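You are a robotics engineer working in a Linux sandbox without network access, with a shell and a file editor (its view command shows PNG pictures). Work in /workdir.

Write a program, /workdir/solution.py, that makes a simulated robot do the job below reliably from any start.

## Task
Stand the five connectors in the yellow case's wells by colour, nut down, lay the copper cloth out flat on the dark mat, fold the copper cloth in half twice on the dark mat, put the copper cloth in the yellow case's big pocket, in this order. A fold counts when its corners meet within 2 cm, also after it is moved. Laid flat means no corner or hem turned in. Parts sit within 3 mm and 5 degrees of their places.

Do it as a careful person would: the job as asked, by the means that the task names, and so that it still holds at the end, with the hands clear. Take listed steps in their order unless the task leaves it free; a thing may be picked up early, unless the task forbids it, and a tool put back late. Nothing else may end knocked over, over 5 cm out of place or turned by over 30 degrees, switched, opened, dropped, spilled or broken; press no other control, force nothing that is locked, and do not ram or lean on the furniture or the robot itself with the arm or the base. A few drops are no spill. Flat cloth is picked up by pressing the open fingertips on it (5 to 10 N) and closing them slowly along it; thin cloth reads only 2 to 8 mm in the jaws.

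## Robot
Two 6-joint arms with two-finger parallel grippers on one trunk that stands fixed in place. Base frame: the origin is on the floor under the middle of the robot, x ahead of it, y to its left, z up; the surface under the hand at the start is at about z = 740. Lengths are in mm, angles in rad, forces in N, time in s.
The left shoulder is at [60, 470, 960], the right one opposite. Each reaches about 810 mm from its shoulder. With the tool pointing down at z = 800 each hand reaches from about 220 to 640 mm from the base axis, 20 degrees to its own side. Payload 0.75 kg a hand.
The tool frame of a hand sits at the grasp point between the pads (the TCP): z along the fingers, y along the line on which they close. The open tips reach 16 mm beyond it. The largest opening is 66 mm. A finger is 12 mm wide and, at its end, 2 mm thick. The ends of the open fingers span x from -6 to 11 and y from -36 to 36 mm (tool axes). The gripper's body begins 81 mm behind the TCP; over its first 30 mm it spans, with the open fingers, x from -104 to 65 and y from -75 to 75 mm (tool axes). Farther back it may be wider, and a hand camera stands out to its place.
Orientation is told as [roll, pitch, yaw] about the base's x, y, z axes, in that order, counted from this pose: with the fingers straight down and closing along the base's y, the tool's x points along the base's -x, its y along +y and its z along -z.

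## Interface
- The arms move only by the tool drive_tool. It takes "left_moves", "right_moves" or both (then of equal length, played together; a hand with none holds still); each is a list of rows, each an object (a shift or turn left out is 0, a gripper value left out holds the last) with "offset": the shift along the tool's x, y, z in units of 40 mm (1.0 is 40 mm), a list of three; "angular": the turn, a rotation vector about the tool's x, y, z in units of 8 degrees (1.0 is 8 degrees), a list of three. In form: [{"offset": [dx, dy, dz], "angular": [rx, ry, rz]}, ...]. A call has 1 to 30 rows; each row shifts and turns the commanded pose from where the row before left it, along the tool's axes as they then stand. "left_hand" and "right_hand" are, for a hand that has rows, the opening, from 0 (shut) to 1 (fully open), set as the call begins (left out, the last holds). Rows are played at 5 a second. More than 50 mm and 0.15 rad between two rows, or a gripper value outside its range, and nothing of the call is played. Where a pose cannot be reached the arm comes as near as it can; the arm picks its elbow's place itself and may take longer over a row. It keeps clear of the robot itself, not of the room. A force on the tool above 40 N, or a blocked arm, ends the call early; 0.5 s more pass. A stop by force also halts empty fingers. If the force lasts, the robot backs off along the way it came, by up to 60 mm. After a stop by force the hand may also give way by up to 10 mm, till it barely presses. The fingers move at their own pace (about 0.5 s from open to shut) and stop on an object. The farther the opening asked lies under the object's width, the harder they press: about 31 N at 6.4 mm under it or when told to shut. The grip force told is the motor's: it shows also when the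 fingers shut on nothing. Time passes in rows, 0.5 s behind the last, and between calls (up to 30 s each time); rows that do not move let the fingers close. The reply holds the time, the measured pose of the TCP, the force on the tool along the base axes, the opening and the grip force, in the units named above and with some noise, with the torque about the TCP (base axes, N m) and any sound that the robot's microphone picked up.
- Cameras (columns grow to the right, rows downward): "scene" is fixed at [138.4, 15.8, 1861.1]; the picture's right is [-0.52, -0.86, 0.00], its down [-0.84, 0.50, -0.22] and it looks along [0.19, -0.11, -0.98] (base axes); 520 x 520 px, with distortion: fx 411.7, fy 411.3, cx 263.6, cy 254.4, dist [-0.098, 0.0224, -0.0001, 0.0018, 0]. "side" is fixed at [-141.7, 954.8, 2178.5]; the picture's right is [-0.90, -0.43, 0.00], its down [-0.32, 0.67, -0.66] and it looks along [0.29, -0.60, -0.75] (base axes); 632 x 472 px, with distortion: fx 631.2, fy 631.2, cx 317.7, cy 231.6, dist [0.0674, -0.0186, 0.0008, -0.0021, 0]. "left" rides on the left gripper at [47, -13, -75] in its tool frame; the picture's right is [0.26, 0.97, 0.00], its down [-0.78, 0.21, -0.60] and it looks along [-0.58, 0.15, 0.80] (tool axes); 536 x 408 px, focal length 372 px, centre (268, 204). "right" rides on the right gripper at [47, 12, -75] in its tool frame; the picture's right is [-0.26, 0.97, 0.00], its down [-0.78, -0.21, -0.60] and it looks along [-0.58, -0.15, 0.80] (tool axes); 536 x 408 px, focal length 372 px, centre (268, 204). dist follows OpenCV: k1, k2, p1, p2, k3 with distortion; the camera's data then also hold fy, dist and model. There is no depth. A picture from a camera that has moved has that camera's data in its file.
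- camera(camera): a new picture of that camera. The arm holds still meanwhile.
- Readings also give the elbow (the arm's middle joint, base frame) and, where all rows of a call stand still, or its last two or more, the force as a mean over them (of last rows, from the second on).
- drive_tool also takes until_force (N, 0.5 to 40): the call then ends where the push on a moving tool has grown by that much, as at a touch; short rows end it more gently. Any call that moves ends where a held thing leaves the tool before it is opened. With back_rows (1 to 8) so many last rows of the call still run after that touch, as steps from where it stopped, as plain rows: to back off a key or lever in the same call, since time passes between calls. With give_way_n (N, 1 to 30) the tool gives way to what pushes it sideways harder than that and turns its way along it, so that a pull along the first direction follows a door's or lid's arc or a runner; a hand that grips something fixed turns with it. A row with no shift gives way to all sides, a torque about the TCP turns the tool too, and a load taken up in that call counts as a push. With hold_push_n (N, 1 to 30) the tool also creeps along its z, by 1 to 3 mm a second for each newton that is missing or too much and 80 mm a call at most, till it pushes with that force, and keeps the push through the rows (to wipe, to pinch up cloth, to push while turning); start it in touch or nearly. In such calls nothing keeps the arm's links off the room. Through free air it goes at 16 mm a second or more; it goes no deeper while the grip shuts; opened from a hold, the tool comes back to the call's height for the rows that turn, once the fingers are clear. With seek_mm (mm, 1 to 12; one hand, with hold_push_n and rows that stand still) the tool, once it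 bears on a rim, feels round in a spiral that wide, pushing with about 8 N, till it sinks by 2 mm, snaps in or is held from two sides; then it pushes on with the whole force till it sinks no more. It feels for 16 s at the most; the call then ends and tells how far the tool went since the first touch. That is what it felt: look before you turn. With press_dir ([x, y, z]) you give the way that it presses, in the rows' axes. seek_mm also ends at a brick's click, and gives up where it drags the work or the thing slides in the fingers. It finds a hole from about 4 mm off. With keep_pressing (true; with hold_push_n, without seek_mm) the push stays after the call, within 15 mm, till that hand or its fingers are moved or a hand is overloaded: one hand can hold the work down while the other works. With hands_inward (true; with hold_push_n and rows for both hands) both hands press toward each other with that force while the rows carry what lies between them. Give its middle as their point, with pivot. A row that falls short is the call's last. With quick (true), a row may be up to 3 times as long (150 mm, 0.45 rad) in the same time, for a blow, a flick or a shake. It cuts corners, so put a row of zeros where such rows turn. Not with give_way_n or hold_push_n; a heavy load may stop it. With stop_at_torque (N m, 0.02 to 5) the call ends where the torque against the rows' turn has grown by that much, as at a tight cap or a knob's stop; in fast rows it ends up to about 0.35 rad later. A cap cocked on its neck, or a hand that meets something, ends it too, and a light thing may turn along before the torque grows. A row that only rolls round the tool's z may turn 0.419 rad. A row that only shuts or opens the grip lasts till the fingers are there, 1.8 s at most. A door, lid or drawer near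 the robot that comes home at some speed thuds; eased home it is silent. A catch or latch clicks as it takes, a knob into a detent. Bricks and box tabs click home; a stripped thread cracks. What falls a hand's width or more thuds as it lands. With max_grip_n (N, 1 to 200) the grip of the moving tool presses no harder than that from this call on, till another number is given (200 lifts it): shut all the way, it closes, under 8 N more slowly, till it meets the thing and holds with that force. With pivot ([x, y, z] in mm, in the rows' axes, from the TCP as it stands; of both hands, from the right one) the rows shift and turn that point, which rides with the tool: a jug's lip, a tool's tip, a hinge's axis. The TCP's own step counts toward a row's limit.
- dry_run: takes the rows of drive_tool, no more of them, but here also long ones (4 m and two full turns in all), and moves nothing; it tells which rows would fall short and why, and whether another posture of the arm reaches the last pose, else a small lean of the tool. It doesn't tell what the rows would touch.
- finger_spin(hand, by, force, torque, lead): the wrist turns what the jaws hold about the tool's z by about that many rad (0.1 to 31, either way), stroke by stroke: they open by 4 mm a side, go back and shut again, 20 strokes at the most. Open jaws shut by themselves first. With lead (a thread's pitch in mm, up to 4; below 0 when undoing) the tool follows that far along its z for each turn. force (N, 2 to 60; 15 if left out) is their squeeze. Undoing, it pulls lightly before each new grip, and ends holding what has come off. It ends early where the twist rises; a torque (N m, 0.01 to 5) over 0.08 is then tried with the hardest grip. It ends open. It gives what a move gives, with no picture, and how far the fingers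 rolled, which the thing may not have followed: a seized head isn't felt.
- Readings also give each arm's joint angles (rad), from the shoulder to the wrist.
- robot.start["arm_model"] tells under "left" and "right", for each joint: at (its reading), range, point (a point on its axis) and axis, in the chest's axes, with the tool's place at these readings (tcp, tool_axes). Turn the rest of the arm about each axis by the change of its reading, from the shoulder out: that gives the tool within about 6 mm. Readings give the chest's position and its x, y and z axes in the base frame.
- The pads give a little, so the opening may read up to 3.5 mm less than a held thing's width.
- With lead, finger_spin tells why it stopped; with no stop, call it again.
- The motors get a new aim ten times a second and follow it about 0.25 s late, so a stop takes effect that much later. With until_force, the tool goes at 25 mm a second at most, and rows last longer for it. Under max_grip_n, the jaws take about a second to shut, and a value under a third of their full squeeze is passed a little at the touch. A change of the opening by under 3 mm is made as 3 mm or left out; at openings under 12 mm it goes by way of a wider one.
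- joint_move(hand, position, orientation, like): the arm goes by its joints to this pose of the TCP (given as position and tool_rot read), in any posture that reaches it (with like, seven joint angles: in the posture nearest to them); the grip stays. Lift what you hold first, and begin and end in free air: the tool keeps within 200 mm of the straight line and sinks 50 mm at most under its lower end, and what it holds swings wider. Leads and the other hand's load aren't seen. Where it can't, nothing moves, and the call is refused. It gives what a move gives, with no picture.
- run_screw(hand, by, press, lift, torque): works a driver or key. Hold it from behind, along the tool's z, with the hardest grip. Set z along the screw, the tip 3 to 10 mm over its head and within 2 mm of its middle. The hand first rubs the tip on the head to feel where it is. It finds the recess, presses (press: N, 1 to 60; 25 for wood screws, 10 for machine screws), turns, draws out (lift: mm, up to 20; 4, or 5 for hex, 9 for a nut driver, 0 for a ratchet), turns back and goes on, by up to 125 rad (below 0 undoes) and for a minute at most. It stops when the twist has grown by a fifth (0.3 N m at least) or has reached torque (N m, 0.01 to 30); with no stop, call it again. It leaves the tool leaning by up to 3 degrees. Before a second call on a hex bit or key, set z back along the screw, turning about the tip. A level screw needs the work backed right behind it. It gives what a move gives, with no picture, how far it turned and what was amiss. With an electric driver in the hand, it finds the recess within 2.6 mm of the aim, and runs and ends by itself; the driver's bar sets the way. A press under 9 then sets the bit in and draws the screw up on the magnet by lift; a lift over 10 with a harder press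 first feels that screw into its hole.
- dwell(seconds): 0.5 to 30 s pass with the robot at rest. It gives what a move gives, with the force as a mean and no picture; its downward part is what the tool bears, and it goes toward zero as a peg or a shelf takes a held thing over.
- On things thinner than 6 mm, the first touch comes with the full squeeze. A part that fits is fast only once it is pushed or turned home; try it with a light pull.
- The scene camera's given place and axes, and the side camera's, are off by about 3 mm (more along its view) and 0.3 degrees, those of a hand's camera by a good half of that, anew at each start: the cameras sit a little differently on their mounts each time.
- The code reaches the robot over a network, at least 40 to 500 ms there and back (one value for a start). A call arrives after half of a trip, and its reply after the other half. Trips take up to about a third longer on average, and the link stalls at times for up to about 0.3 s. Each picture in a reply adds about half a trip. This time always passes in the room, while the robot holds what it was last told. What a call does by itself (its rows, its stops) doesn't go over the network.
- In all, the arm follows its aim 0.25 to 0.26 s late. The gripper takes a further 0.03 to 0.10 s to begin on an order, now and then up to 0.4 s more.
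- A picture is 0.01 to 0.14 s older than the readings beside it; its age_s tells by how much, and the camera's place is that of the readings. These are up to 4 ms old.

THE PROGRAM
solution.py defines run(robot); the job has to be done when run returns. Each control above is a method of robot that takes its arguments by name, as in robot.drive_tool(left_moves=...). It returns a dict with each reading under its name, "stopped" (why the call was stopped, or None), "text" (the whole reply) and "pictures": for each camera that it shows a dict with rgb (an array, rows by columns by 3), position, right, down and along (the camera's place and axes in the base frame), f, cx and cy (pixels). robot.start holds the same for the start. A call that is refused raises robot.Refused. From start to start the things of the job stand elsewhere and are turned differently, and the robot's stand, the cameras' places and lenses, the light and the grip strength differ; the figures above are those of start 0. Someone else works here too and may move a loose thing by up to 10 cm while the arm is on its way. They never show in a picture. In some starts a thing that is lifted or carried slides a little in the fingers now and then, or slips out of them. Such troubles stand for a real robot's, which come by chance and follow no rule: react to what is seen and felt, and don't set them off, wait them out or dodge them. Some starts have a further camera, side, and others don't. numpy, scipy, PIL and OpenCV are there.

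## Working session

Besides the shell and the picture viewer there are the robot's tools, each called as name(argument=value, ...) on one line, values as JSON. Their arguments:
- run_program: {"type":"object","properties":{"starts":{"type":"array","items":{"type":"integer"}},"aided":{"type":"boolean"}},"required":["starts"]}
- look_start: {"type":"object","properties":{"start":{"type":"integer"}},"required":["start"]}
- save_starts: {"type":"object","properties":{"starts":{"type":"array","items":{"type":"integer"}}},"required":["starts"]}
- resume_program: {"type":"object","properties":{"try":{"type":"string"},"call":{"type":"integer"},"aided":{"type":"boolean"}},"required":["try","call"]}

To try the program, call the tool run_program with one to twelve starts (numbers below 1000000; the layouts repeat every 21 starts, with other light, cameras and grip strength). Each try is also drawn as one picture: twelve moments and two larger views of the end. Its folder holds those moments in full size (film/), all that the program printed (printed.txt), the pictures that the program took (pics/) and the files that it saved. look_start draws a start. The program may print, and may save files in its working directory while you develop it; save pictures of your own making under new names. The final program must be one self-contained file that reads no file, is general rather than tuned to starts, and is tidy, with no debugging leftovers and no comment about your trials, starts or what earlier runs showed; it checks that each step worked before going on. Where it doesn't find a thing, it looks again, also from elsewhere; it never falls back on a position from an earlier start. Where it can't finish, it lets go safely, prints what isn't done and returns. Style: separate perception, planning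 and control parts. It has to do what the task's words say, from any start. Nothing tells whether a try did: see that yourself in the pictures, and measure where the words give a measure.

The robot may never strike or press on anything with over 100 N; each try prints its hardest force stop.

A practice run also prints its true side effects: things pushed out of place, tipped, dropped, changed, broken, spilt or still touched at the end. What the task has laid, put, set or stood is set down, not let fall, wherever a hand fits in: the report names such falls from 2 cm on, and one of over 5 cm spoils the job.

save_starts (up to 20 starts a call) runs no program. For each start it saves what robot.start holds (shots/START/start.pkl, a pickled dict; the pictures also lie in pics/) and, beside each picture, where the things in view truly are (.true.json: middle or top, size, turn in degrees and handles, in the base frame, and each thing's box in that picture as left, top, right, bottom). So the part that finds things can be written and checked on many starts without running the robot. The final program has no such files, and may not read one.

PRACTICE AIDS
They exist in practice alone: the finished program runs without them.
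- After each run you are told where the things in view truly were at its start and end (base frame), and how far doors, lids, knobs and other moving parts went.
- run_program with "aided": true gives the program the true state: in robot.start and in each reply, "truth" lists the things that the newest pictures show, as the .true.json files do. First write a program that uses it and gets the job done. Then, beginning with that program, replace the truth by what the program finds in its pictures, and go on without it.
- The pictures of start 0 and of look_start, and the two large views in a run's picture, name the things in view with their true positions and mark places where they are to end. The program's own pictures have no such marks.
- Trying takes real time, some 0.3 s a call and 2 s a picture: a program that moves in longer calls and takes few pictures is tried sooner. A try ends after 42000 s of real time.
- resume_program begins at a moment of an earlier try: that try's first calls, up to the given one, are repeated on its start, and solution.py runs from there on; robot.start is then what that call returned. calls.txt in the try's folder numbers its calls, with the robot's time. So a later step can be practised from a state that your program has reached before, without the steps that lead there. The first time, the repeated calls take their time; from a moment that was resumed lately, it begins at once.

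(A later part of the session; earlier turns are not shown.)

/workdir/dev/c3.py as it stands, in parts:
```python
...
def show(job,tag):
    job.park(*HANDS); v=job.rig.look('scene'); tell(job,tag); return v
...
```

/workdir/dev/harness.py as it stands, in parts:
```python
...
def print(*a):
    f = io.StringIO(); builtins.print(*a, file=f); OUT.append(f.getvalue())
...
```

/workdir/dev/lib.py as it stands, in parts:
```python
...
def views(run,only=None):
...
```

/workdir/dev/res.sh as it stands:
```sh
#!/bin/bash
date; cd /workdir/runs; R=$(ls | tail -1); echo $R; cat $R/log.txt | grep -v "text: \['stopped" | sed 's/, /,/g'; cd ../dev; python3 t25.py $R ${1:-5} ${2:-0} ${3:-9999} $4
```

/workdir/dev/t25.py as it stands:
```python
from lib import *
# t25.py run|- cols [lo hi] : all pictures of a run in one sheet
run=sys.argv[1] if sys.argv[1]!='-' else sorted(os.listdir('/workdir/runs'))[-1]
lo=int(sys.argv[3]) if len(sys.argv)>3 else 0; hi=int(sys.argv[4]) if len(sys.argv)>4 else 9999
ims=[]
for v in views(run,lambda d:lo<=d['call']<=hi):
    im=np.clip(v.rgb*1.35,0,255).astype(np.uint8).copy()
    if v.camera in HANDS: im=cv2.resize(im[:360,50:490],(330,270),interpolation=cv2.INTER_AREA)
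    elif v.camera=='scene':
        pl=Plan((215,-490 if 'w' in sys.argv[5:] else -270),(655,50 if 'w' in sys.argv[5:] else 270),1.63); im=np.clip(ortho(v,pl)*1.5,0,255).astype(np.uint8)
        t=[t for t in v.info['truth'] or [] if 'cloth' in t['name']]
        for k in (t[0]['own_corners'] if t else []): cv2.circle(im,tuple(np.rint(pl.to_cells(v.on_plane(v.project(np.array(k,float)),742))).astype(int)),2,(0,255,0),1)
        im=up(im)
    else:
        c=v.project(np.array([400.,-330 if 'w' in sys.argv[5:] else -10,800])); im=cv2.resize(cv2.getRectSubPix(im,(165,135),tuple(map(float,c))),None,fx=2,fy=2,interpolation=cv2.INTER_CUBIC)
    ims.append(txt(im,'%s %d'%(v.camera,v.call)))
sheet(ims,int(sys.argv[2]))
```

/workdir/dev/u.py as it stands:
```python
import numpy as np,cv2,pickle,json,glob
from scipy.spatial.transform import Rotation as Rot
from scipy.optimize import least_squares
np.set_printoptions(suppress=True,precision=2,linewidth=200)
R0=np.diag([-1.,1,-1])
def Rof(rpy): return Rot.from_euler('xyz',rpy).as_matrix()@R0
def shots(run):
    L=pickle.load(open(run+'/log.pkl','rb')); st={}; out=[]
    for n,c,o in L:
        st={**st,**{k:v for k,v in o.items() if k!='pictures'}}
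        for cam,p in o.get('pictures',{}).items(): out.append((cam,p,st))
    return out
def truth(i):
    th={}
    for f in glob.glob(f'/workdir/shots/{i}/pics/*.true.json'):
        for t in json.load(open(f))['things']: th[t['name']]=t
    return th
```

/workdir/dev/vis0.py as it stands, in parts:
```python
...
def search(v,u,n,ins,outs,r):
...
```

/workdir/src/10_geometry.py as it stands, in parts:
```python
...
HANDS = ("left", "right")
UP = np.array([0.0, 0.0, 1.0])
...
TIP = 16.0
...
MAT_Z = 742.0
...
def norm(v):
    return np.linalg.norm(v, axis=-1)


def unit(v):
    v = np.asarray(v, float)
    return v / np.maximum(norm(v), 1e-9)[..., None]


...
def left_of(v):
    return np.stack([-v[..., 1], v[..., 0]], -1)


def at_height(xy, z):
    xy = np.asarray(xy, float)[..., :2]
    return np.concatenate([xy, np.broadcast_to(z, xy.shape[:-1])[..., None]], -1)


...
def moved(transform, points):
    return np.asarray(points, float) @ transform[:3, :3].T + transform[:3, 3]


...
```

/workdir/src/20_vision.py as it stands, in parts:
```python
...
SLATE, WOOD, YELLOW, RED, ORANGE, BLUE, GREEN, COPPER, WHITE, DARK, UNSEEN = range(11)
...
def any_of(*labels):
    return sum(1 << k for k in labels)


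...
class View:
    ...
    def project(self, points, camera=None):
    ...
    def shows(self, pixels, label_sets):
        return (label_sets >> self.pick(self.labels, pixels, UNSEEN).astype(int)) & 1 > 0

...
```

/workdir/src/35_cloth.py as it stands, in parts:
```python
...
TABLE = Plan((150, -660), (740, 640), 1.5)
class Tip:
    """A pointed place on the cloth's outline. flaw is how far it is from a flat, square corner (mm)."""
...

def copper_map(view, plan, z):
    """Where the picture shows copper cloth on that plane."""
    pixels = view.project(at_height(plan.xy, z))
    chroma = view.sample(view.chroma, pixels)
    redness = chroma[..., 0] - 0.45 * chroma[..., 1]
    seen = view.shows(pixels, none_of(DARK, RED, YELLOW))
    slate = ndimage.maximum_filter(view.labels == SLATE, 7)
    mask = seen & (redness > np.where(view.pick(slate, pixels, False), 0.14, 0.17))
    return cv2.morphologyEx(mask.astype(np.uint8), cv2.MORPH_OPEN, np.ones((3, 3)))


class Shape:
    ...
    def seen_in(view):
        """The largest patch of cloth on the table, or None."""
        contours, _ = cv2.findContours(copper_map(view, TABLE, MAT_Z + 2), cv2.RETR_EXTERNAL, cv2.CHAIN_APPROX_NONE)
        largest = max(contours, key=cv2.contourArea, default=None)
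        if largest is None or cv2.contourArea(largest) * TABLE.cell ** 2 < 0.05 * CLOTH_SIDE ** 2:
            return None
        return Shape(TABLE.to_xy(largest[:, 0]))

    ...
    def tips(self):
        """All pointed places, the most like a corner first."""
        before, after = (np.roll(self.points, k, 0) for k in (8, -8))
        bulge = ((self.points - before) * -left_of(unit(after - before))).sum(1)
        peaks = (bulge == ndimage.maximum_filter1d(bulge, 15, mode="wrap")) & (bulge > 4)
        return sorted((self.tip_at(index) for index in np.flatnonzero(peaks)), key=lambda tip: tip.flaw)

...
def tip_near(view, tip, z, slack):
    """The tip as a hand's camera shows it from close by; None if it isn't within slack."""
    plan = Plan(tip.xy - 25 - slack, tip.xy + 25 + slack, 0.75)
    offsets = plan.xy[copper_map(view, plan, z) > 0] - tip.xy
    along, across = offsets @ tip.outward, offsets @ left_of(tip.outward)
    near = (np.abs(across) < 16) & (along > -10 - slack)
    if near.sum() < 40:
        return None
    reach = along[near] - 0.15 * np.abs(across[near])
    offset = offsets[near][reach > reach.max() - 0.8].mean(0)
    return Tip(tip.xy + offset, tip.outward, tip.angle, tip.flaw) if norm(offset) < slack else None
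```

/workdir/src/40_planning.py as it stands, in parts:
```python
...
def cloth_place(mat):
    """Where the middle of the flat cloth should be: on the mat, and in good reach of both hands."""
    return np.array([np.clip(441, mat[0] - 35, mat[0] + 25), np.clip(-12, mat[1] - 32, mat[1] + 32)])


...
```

```bash
cd /workdir/dev; ./res.sh 6 108 9999
```

```text
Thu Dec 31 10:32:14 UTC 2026
044_start11
resumed ('037_start11',92) 218.6 219.0
[[1.5,45.1],[2.8,24.7],[4.2,1.2]]
     seen l [-4,-8]
     seen r [-3,3]
     seen l [0,0]
     seen r [0,0]
     miss {'l': '[1,0,19]','r': '[-1,-1,9]'}
     miss {'l': '[0,0,10]','r': '[-1,0,9]'}
     touch {'l': '[0,0,2]','r': '[0,2,0]'}
   [111] down t245 l g33.8 in[-28,-6,7] out[6,-6,6] tip 0[1,6,1] | r g33.8 in[-30,8,2] out[4,8,1] tip 3[-3,1,2] [[606,154,743],[289,136,743],[274,-166,748],[595,-167,744]]
   gaps [2.4,2.4] [1.9,2.2]
   [115] shut t253 l g1.9 in[-25,-6,7] out[-24,-6,7] tip 0[-23,6,1] | r g2.2 in[-28,8,2] out[-26,8,2] tip 3[-28,12,16] [[589,137,743],[292,141,743],[278,-164,744],[586,-141,758]]
   apart 283 planned 283
   [122] low t266 l g1.9 in[-23,1,18] out[-21,1,17] tip 0[-20,-5,13] 1[-1,8,1] | r g1.9 in[-22,-2,13] out[-20,-2,13] tip 2[-2,-1,3] 3[-17,-7,26] 
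   [129] away t276 l g65.5 in[-3,-5,76] out[58,2,53] tip 0[43,5,13] 1[3,7,1] | r g66.0 in[-2,5,75] out[59,-1,51] tip 2[-2,0,2] 
want {'left': '[37,-30]','right': '[50,-43]'}
   [135] pressed t287 l g0.0 in[6,5,10] out[6,5,10] tip 0[45,6,14] 1[4,6,1] | r g0.0 in[-39,-59,8] out[-39,-59,8] tip 2[-2,0,2] 3[-2,-59,6] 
   [139] dragged t300 l g0.0 in[-35,3,4] out[-35,3,4] tip 0[0,5,21] 1[-11,5,1] | r g0.0 in[-45,-8,1] out[-45,-8,1] tip 2[-28,29,9] 3[-4,-16,10] 
   [143] lifted t305 l g66.0 in[-36,-32,47] out[-24,33,47] tip 0[15,6,12] 1[-8,7,1] | r g66.0 in[-49,37,46] out[-28,-26,47] tip 2[-27,30,13] 3[-2,-11,9] 
want {'left': '[16,-17]','right': '[47,-13]'}
   [149] pressed t314 l g0.0 in[-24,6,12] out[-24,6,12] tip 0[15,6,12] 1[-8,7,1] | r g0.0 in[-41,-11,10] out[-41,-11,10] tip 2[-27,30,13] 3[-2,-11,9] 
   [153] dragged t324 l g0.0 in[-43,10,4] out[-43,10,4] tip 0[-18,13,21] 1[-10,8,1] | r g0.0 in[-60,24,1] out[-60,24,1] tip 2[-55,52,17] 3[-22,21,7] 
   [157] lifted t329 l g66.0 in[-44,-23,46] out[-34,42,46] tip 0[-1,16,18] 1[-8,9,1] | r g66.0 in[-63,61,45] out[-49,-4,45] tip 2[-50,50,19] 3[-19,21,6] 
[[282,135,760],[292,135,743],[347,-169,761],[305,-169,748]]
```

View /workdir/pics/a.png

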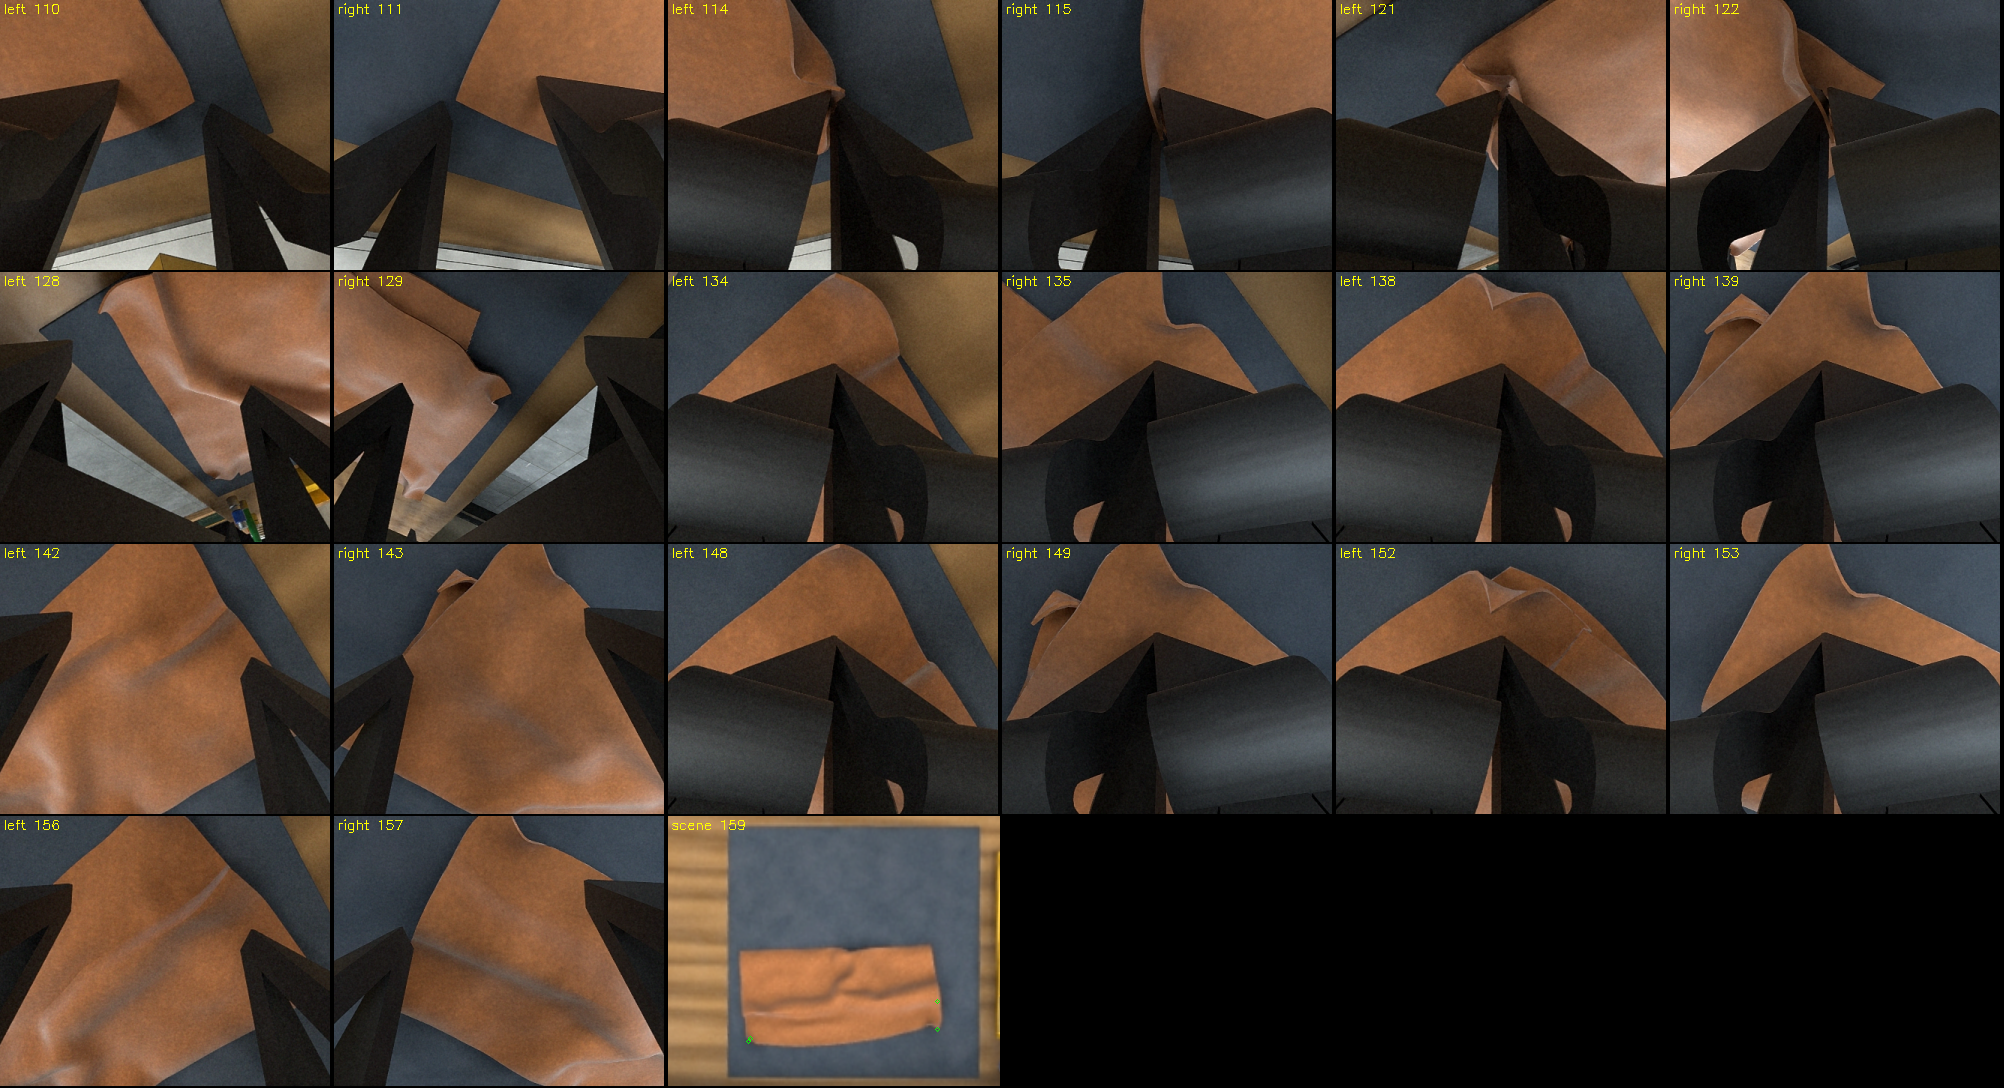

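```bash
cd /workdir/dev; cat > t29.py <<'E'
from lib import *
import re,ast
rows=[]
for d in sorted(glob.glob('/workdir/runs/037_start*')):
    step=None; 
    for l in open(d+'/log.txt'):
        m=re.match(r'\[\d+\] ([A-Z_]{6,})',l)
        if m and m.group(1)!='SHAPE': step=m.group(1)
        if 'SHAPE' in l: before=np.array(ast.literal_eval(l.split('true ')[1]))
        if '] pinched' in l and step in('FOLD_ONCE','LAY_BY_EDGE'):
            C=np.array(ast.literal_eval(l.split(' C ')[1]))
            for part in l.split(' C ')[0].split('pinched')[1].split('|'):
                m=re.search(r'(\w) tips (\[.*?\]) gap (\S+) loc (.*)',part); t=np.array(ast.literal_eval(m.group(2))); loc=ast.literal_eval(m.group(4).strip())
                k=norm(C-t).argmin()
                if loc: rows.append((k,step[0],m.group(1),float(m.group(3)),loc[0],int(before[k][2]-742)))
for k in range(4): print(k,' '.join('%s%s z0=%d g%.1f %s;'%(r[1],r[2],r[5],r[3],str(r[4]).replace(' ','')) for r in rows if r[0]==k))
E
python3 t29.py; python3 -c "
import pickle;s=pickle.load(open('/workdir/shots/0/start.pkl','rb'));print(s['arm_model']['left']['range'])"
```

```text
0 Ll z0=5 g11.1 [2,2,-1]; Ll z0=1 g1.7 [8,0,-10]; Ll z0=1 g1.8 [4,1,3]; Ll z0=-1 g2.1 [-15,0,-14]; Fl z0=1 g1.7 [1,-2,-1]; Fl z0=2 g1.9 [9,2,-7]; Ll z0=1 g0.0 [7,5,3]; Ll z0=1 g2.1 [14,-1,0]; Ll z0=6 g1.4 [-4,-4,-14]; Ll z0=1 g1.7 [3,2,4]; Ll z0=-1 g1.4 [-4,3,-11]; Fl z0=3 g1.7 [6,2,2]; Ll z0=-1 g2.9 [8,-18,5]; Ll z0=1 g1.4 [1,11,8]; Ll z0=13 g1.6 [-2,5,-9]; Fl z0=1 g1.6 [9,0,-12];
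1 Lr z0=2 g1.7 [6,3,-14]; Lr z0=3 g1.7 [7,2,-14]; Ll z0=1 g1.8 [0,1,1]; Fl z0=10 g1.8 [1,0,-6]; Ll z0=1 g1.9 [2,0,-6]; Ll z0=7 g2.5 [9,2,-13]; Ll z0=1 g2.3 [10,-2,1]; Ll z0=1 g1.9 [1,-2,2]; Fl z0=1 g2.4 [14,0,-10]; Ll z0=11 g1.7 [6,-3,1]; Fl z0=12 g1.2 [5,-3,-12]; Ll z0=2 g2.0 [-1,1,2]; Fl z0=14 g1.7 [0,0,-14]; Lr z0=1 g1.9 [-3,-3,0]; Ll z0=1 g1.9 [3,0,1]; Lr z0=0 g0.0 [8,-24,10]; Lr z0=0 g3.2 [3,-9,5]; Lr z0=2 g2.3 [3,1,-9]; Lr z0=1 g2.4 [-3,3,1]; Ll z0=1 g2.2 [-1,-1,2];
2 Fr z0=1 g0.0 [6,-2,1]; Fr z0=1 g2.1 [4,2,0]; Lr z0=30 g1.8 [-11,-3,-22]; Fr z0=1 g0.0 [4,1,2]; Fr z0=1 g1.8 [11,-3,-15]; Lr z0=28 g1.7 [-6,-3,-17]; Lr z0=15 g1.9 [3,-3,-2]; Lr z0=5 g1.7 [6,1,-22]; Lr z0=26 g1.9 [-3,3,-21]; Lr z0=36 g1.7 [-13,1,-29]; Fr z0=1 g0.0 [6,5,2]; Fr z0=1 g2.0 [-12,2,-13]; Lr z0=32 g1.7 [-13,-2,-29]; Fr z0=1 g1.7 [2,0,-10]; Lr z0=8 g0.0 [1,-23,-1]; Lr z0=8 g2.0 [18,-2,-19]; Fr z0=1 g0.0 [1,1,1]; Fr z0=1 g2.6 [2,-2,0]; Lr z0=3 g1.6 [-7,-2,-9]; Lr z0=30 g1.9 [-23,-9,-7]; Lr z0=1 g3.5 [3,0,-12]; Lr z0=30 g1.9 [-6,0,-21];
3 Fl z0=10 g1.7 [5,-3,-7]; Lr z0=11 g1.6 [-4,-2,-7]; Lr z0=21 g2.1 [-1,1,-17]; Fr z0=9 g1.7 [7,0,-18]; Fr z0=2 g1.9 [1,3,-5]; Ll z0=1 g1.6 [5,6,1]; Lr z0=4 g1.8 [6,2,-7]; Lr z0=10 g2.3 [5,0,-10]; Lr z0=1 g2.3 [19,-2,-3]; Ll z0=1 g2.2 [12,4,-3]; Fr z0=10 g1.9 [0,1,-13]; Ll z0=1 g1.7 [6,0,4]; Fr z0=1 g1.9 [4,0,0];
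[[-3.05433, 3.05433], [-1.81514, 1.22173], [0.0, 0.0], [0.03491, 3.10669], [-3.05433, 3.05433], [-1.8326, 2.19911], [-3.05433, 3.05433]]
```

```bash
cd /workdir; cp -r src dev/src_v1; python3 - <<'E'
import re
p='src/35_cloth.py'; s=open(p).read()
s=s.replace('''def copper_map(view, plan, z):
    """Where the picture shows copper cloth on that plane."""
    pixels = view.project(at_height(plan.xy, z))''','''def copper_map(view, grid, z):
    """Where on a grid of points at that height the picture shows copper cloth."""
    pixels = view.project(at_height(grid, z))''')
s=s.replace("copper_map(view, TABLE, MAT_Z + 2)","copper_map(view, TABLE.xy, MAT_Z + 2)").replace("copper_map(view, plan, z) > 0","copper_map(view, plan.xy, z) > 0")
s+='''

def hem_offset(view, start, along, outward, z, slack):
    """How far outward of the line from start a hem shows, 12 to 50 mm along it; None if it doesn't."""
    depths = np.arange(-slack, slack + 9, 0.5)
    grid = start + np.arange(12, 50.0)[:, None, None] * along + depths[:, None] * outward
    copper = copper_map(view, grid, z) > 0
    ground = view.shows(view.project(at_height(grid, z)), any_of(SLATE, WOOD, YELLOW)) & ~copper
    edges = []
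    for cloth, free in zip(copper, ground):
        ends = [k for k in np.flatnonzero(cloth[:-18] & ~cloth[1:-17]) if not cloth[k + 1:k + 18].any()]
        edges += [depths[k] for k in ends[:1] if free[k + 10:k + 18].sum() > 4]
    return np.median(edges) if len(edges) >= 8 else None


def corner_near(view, tip, z, slack):
    """A square corner where its hems meet, whether or not its tip is raised; None if they don't show."""
    normals = [unit(tip.outward + side * left_of(tip.outward)) for side in (1, -1)]
    xy = tip.xy
    for reach in (slack, 10):
        offsets = [hem_offset(view, xy, -normals[1 - k], normals[k], z, reach) for k in (0, 1)]
        xy = xy + sum(offset * normal for offset, normal in zip(offsets, normals) if offset is not None)
    return None if None in offsets else Tip(xy, tip.outward)
'''
open(p,'w').write(s)
p='src/40_planning.py'; s=open(p).read()
s=s.replace("np.clip(-12, mat[1] - 32, mat[1] + 32)","np.clip(-25, mat[1] - 32, mat[1] + 32)")
open(p,'w').write(s)
E
cat > dev/t30.py <<'E'
from lib import *
# corner_near against the truth on hand pictures
ims=[]
for a in sys.argv[2:]:
    run,lo,hi=a.split(':')
    for v in views(run,lambda d:int(lo)<=d['call']<=int(hi) and d['camera'] in HANDS):
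        t=[t for t in v.info['truth'] or [] if 'cloth' in t['name']]
        if not t: continue
        C=np.array(t[0]['own_corners'],float); tips=moved(v.tool,TIP*UP); low=C[C[:,2]<770]; c=low[norm(low-tips).argmin()]
        out=np.sign(c[:2]-t[0]['centre'][:2]); z=746 if v.camera=='left' else 744
        r=corner_near(v,Tip(c[:2]+(4,-6),out),z,22); r2=tip_near(v,Tip(c[:2]+(4,-6),out),z,22)
        print(run,v.camera,v.call,'h%.0f'%(tips[2]-742),c,r and (r.xy-c[:2]).round(1),r2 and (r2.xy-c[:2]).round(1))
E
cd dev; python3 t30.py 4 037_start11:93:130 042_start11:93:123 037_start4:160:195 | cut -c1-120
```

```text
037_start11 left 94 h61 [606. 154. 744.] None [ 2.1 -5.2]
037_start11 right 95 h55 [ 595. -167.  744.] [ 4.5 -4.5] [ 1.4 -2.9]
037_start11 left 101 h7 [596. 142. 753.] None [ 2.2 -2. ]
037_start11 right 102 h2 [ 588. -150.  749.] None [-2.5 -8.5]
037_start11 left 104 h115 [298. 146. 743.] None None
037_start11 right 105 h114 [ 285. -168.  745.] None None
037_start11 left 107 h38 [298. 146. 743.] None [ 1.2 -1.2]
037_start11 right 108 h36 [ 285. -168.  745.] [ 1.5 -0.2] [ 2.2 -0.2]
037_start11 left 112 h12 [314. 145. 759.] None [-15.2   3.2]
037_start11 right 113 h8 [ 295. -160.  754.] None [-7.9 -6.7]
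037_start11 left 115 h10 [302. 143. 765.] None [6.  6.8]
037_start11 right 116 h9 [ 290. -161.  758.] None [ 4.5 -7. ]
037_start11 left 120 h60 [291. 156. 752.] [-1.5  5. ] [1.9 3.4]
037_start11 right 121 h57 [ 284. -167.  744.] [-0.5 -1.5] [2.6 0.1]
037_start11 left 125 h63 [291. 156. 752.] None None
037_start11 right 126 h51 [291. 156. 752.] None [3.8 1.5]
042_start11 left 95 h52 [289. 136. 743.] [-2.5  8.8] [ 2.2 -2.2]
042_start11 right 96 h50 [ 274. -166.  748.] [ 2.  -0.5] [1.5 0.5]
042_start11 left 101 h3 [285. 138. 743.] None [10.1  1. ]
042_start11 right 102 h1 [ 274. -166.  742.] [ 2.2 -1. ] [10.1  4.9]
042_start11 left 104 h3 [297. 122. 743.] None [ 3.  -1.5]
042_start11 right 105 h1 [ 291. -149.  743.] None [18.6  1.4]
042_start11 left 108 h19 [298. 117. 743.] None [3.6 0.4]
042_start11 right 109 h22 [ 294. -144.  755.] None [-2.2  3.5]
042_start11 left 112 h36 [295. 120. 743.] None [-1.5 14.8]
042_start11 right 113 h43 [ 266. -162.  744.] [-4.  -0.5] [ 1.9 -0.7]
042_start11 left 115 h57 [592. 144. 746.] None [ 2.2 -4.2]
042_start11 right 116 h55 [ 578. -171.  744.] None [ 1.4 -2.8]
042_start11 left 121 h6 [592. 144. 743.] [ 3.  -0.2] [ 1.4 -3.5]
042_start11 right 122 h0 [ 578. -171.  744.] [ 4.  -4.5] [ 1.4 -2.2]
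037_start4 right 160 h38 [ 603. -184.  743.] [1.5 0.5] [-1.1  1.4]
037_start4 right 166 h2 [ 592. -165.  744.] None [9.8 6.7]
037_start4 left 168 h113 [279. 133. 756.] None None
037_start4 right 169 h110 [ 309. -166.  755.] None None
037_start4 left 171 h39 [279. 133. 756.] None [-0.8 -4.8]
037_start4 right 172 h34 [ 309. -166.  755.] None [-5.3 -9.9]
037_start4 left 176 h16 [279. 133. 756.] None [ 4.1 -1.8]
037_start4 right 177 h13 [ 311. -165.  753.] None [ -4.1 -10.2]
037_start4 left 179 h16 [281. 134. 755.] None [5.6 0.4]
037_start4 right 180 h13 [ 310. -166.  757.] None [ -6.1 -12.9]
037_start4 left 184 h67 [280. 137. 753.] None [-2.  -4.4]
037_start4 right 185 h62 [ 300. -184.  755.] None [2.2 5.8]
037_start4 left 189 h64 [280. 137. 753.] None None
037_start4 right 190 h51 [280. 137. 753.] None [0.9 3. ]
```

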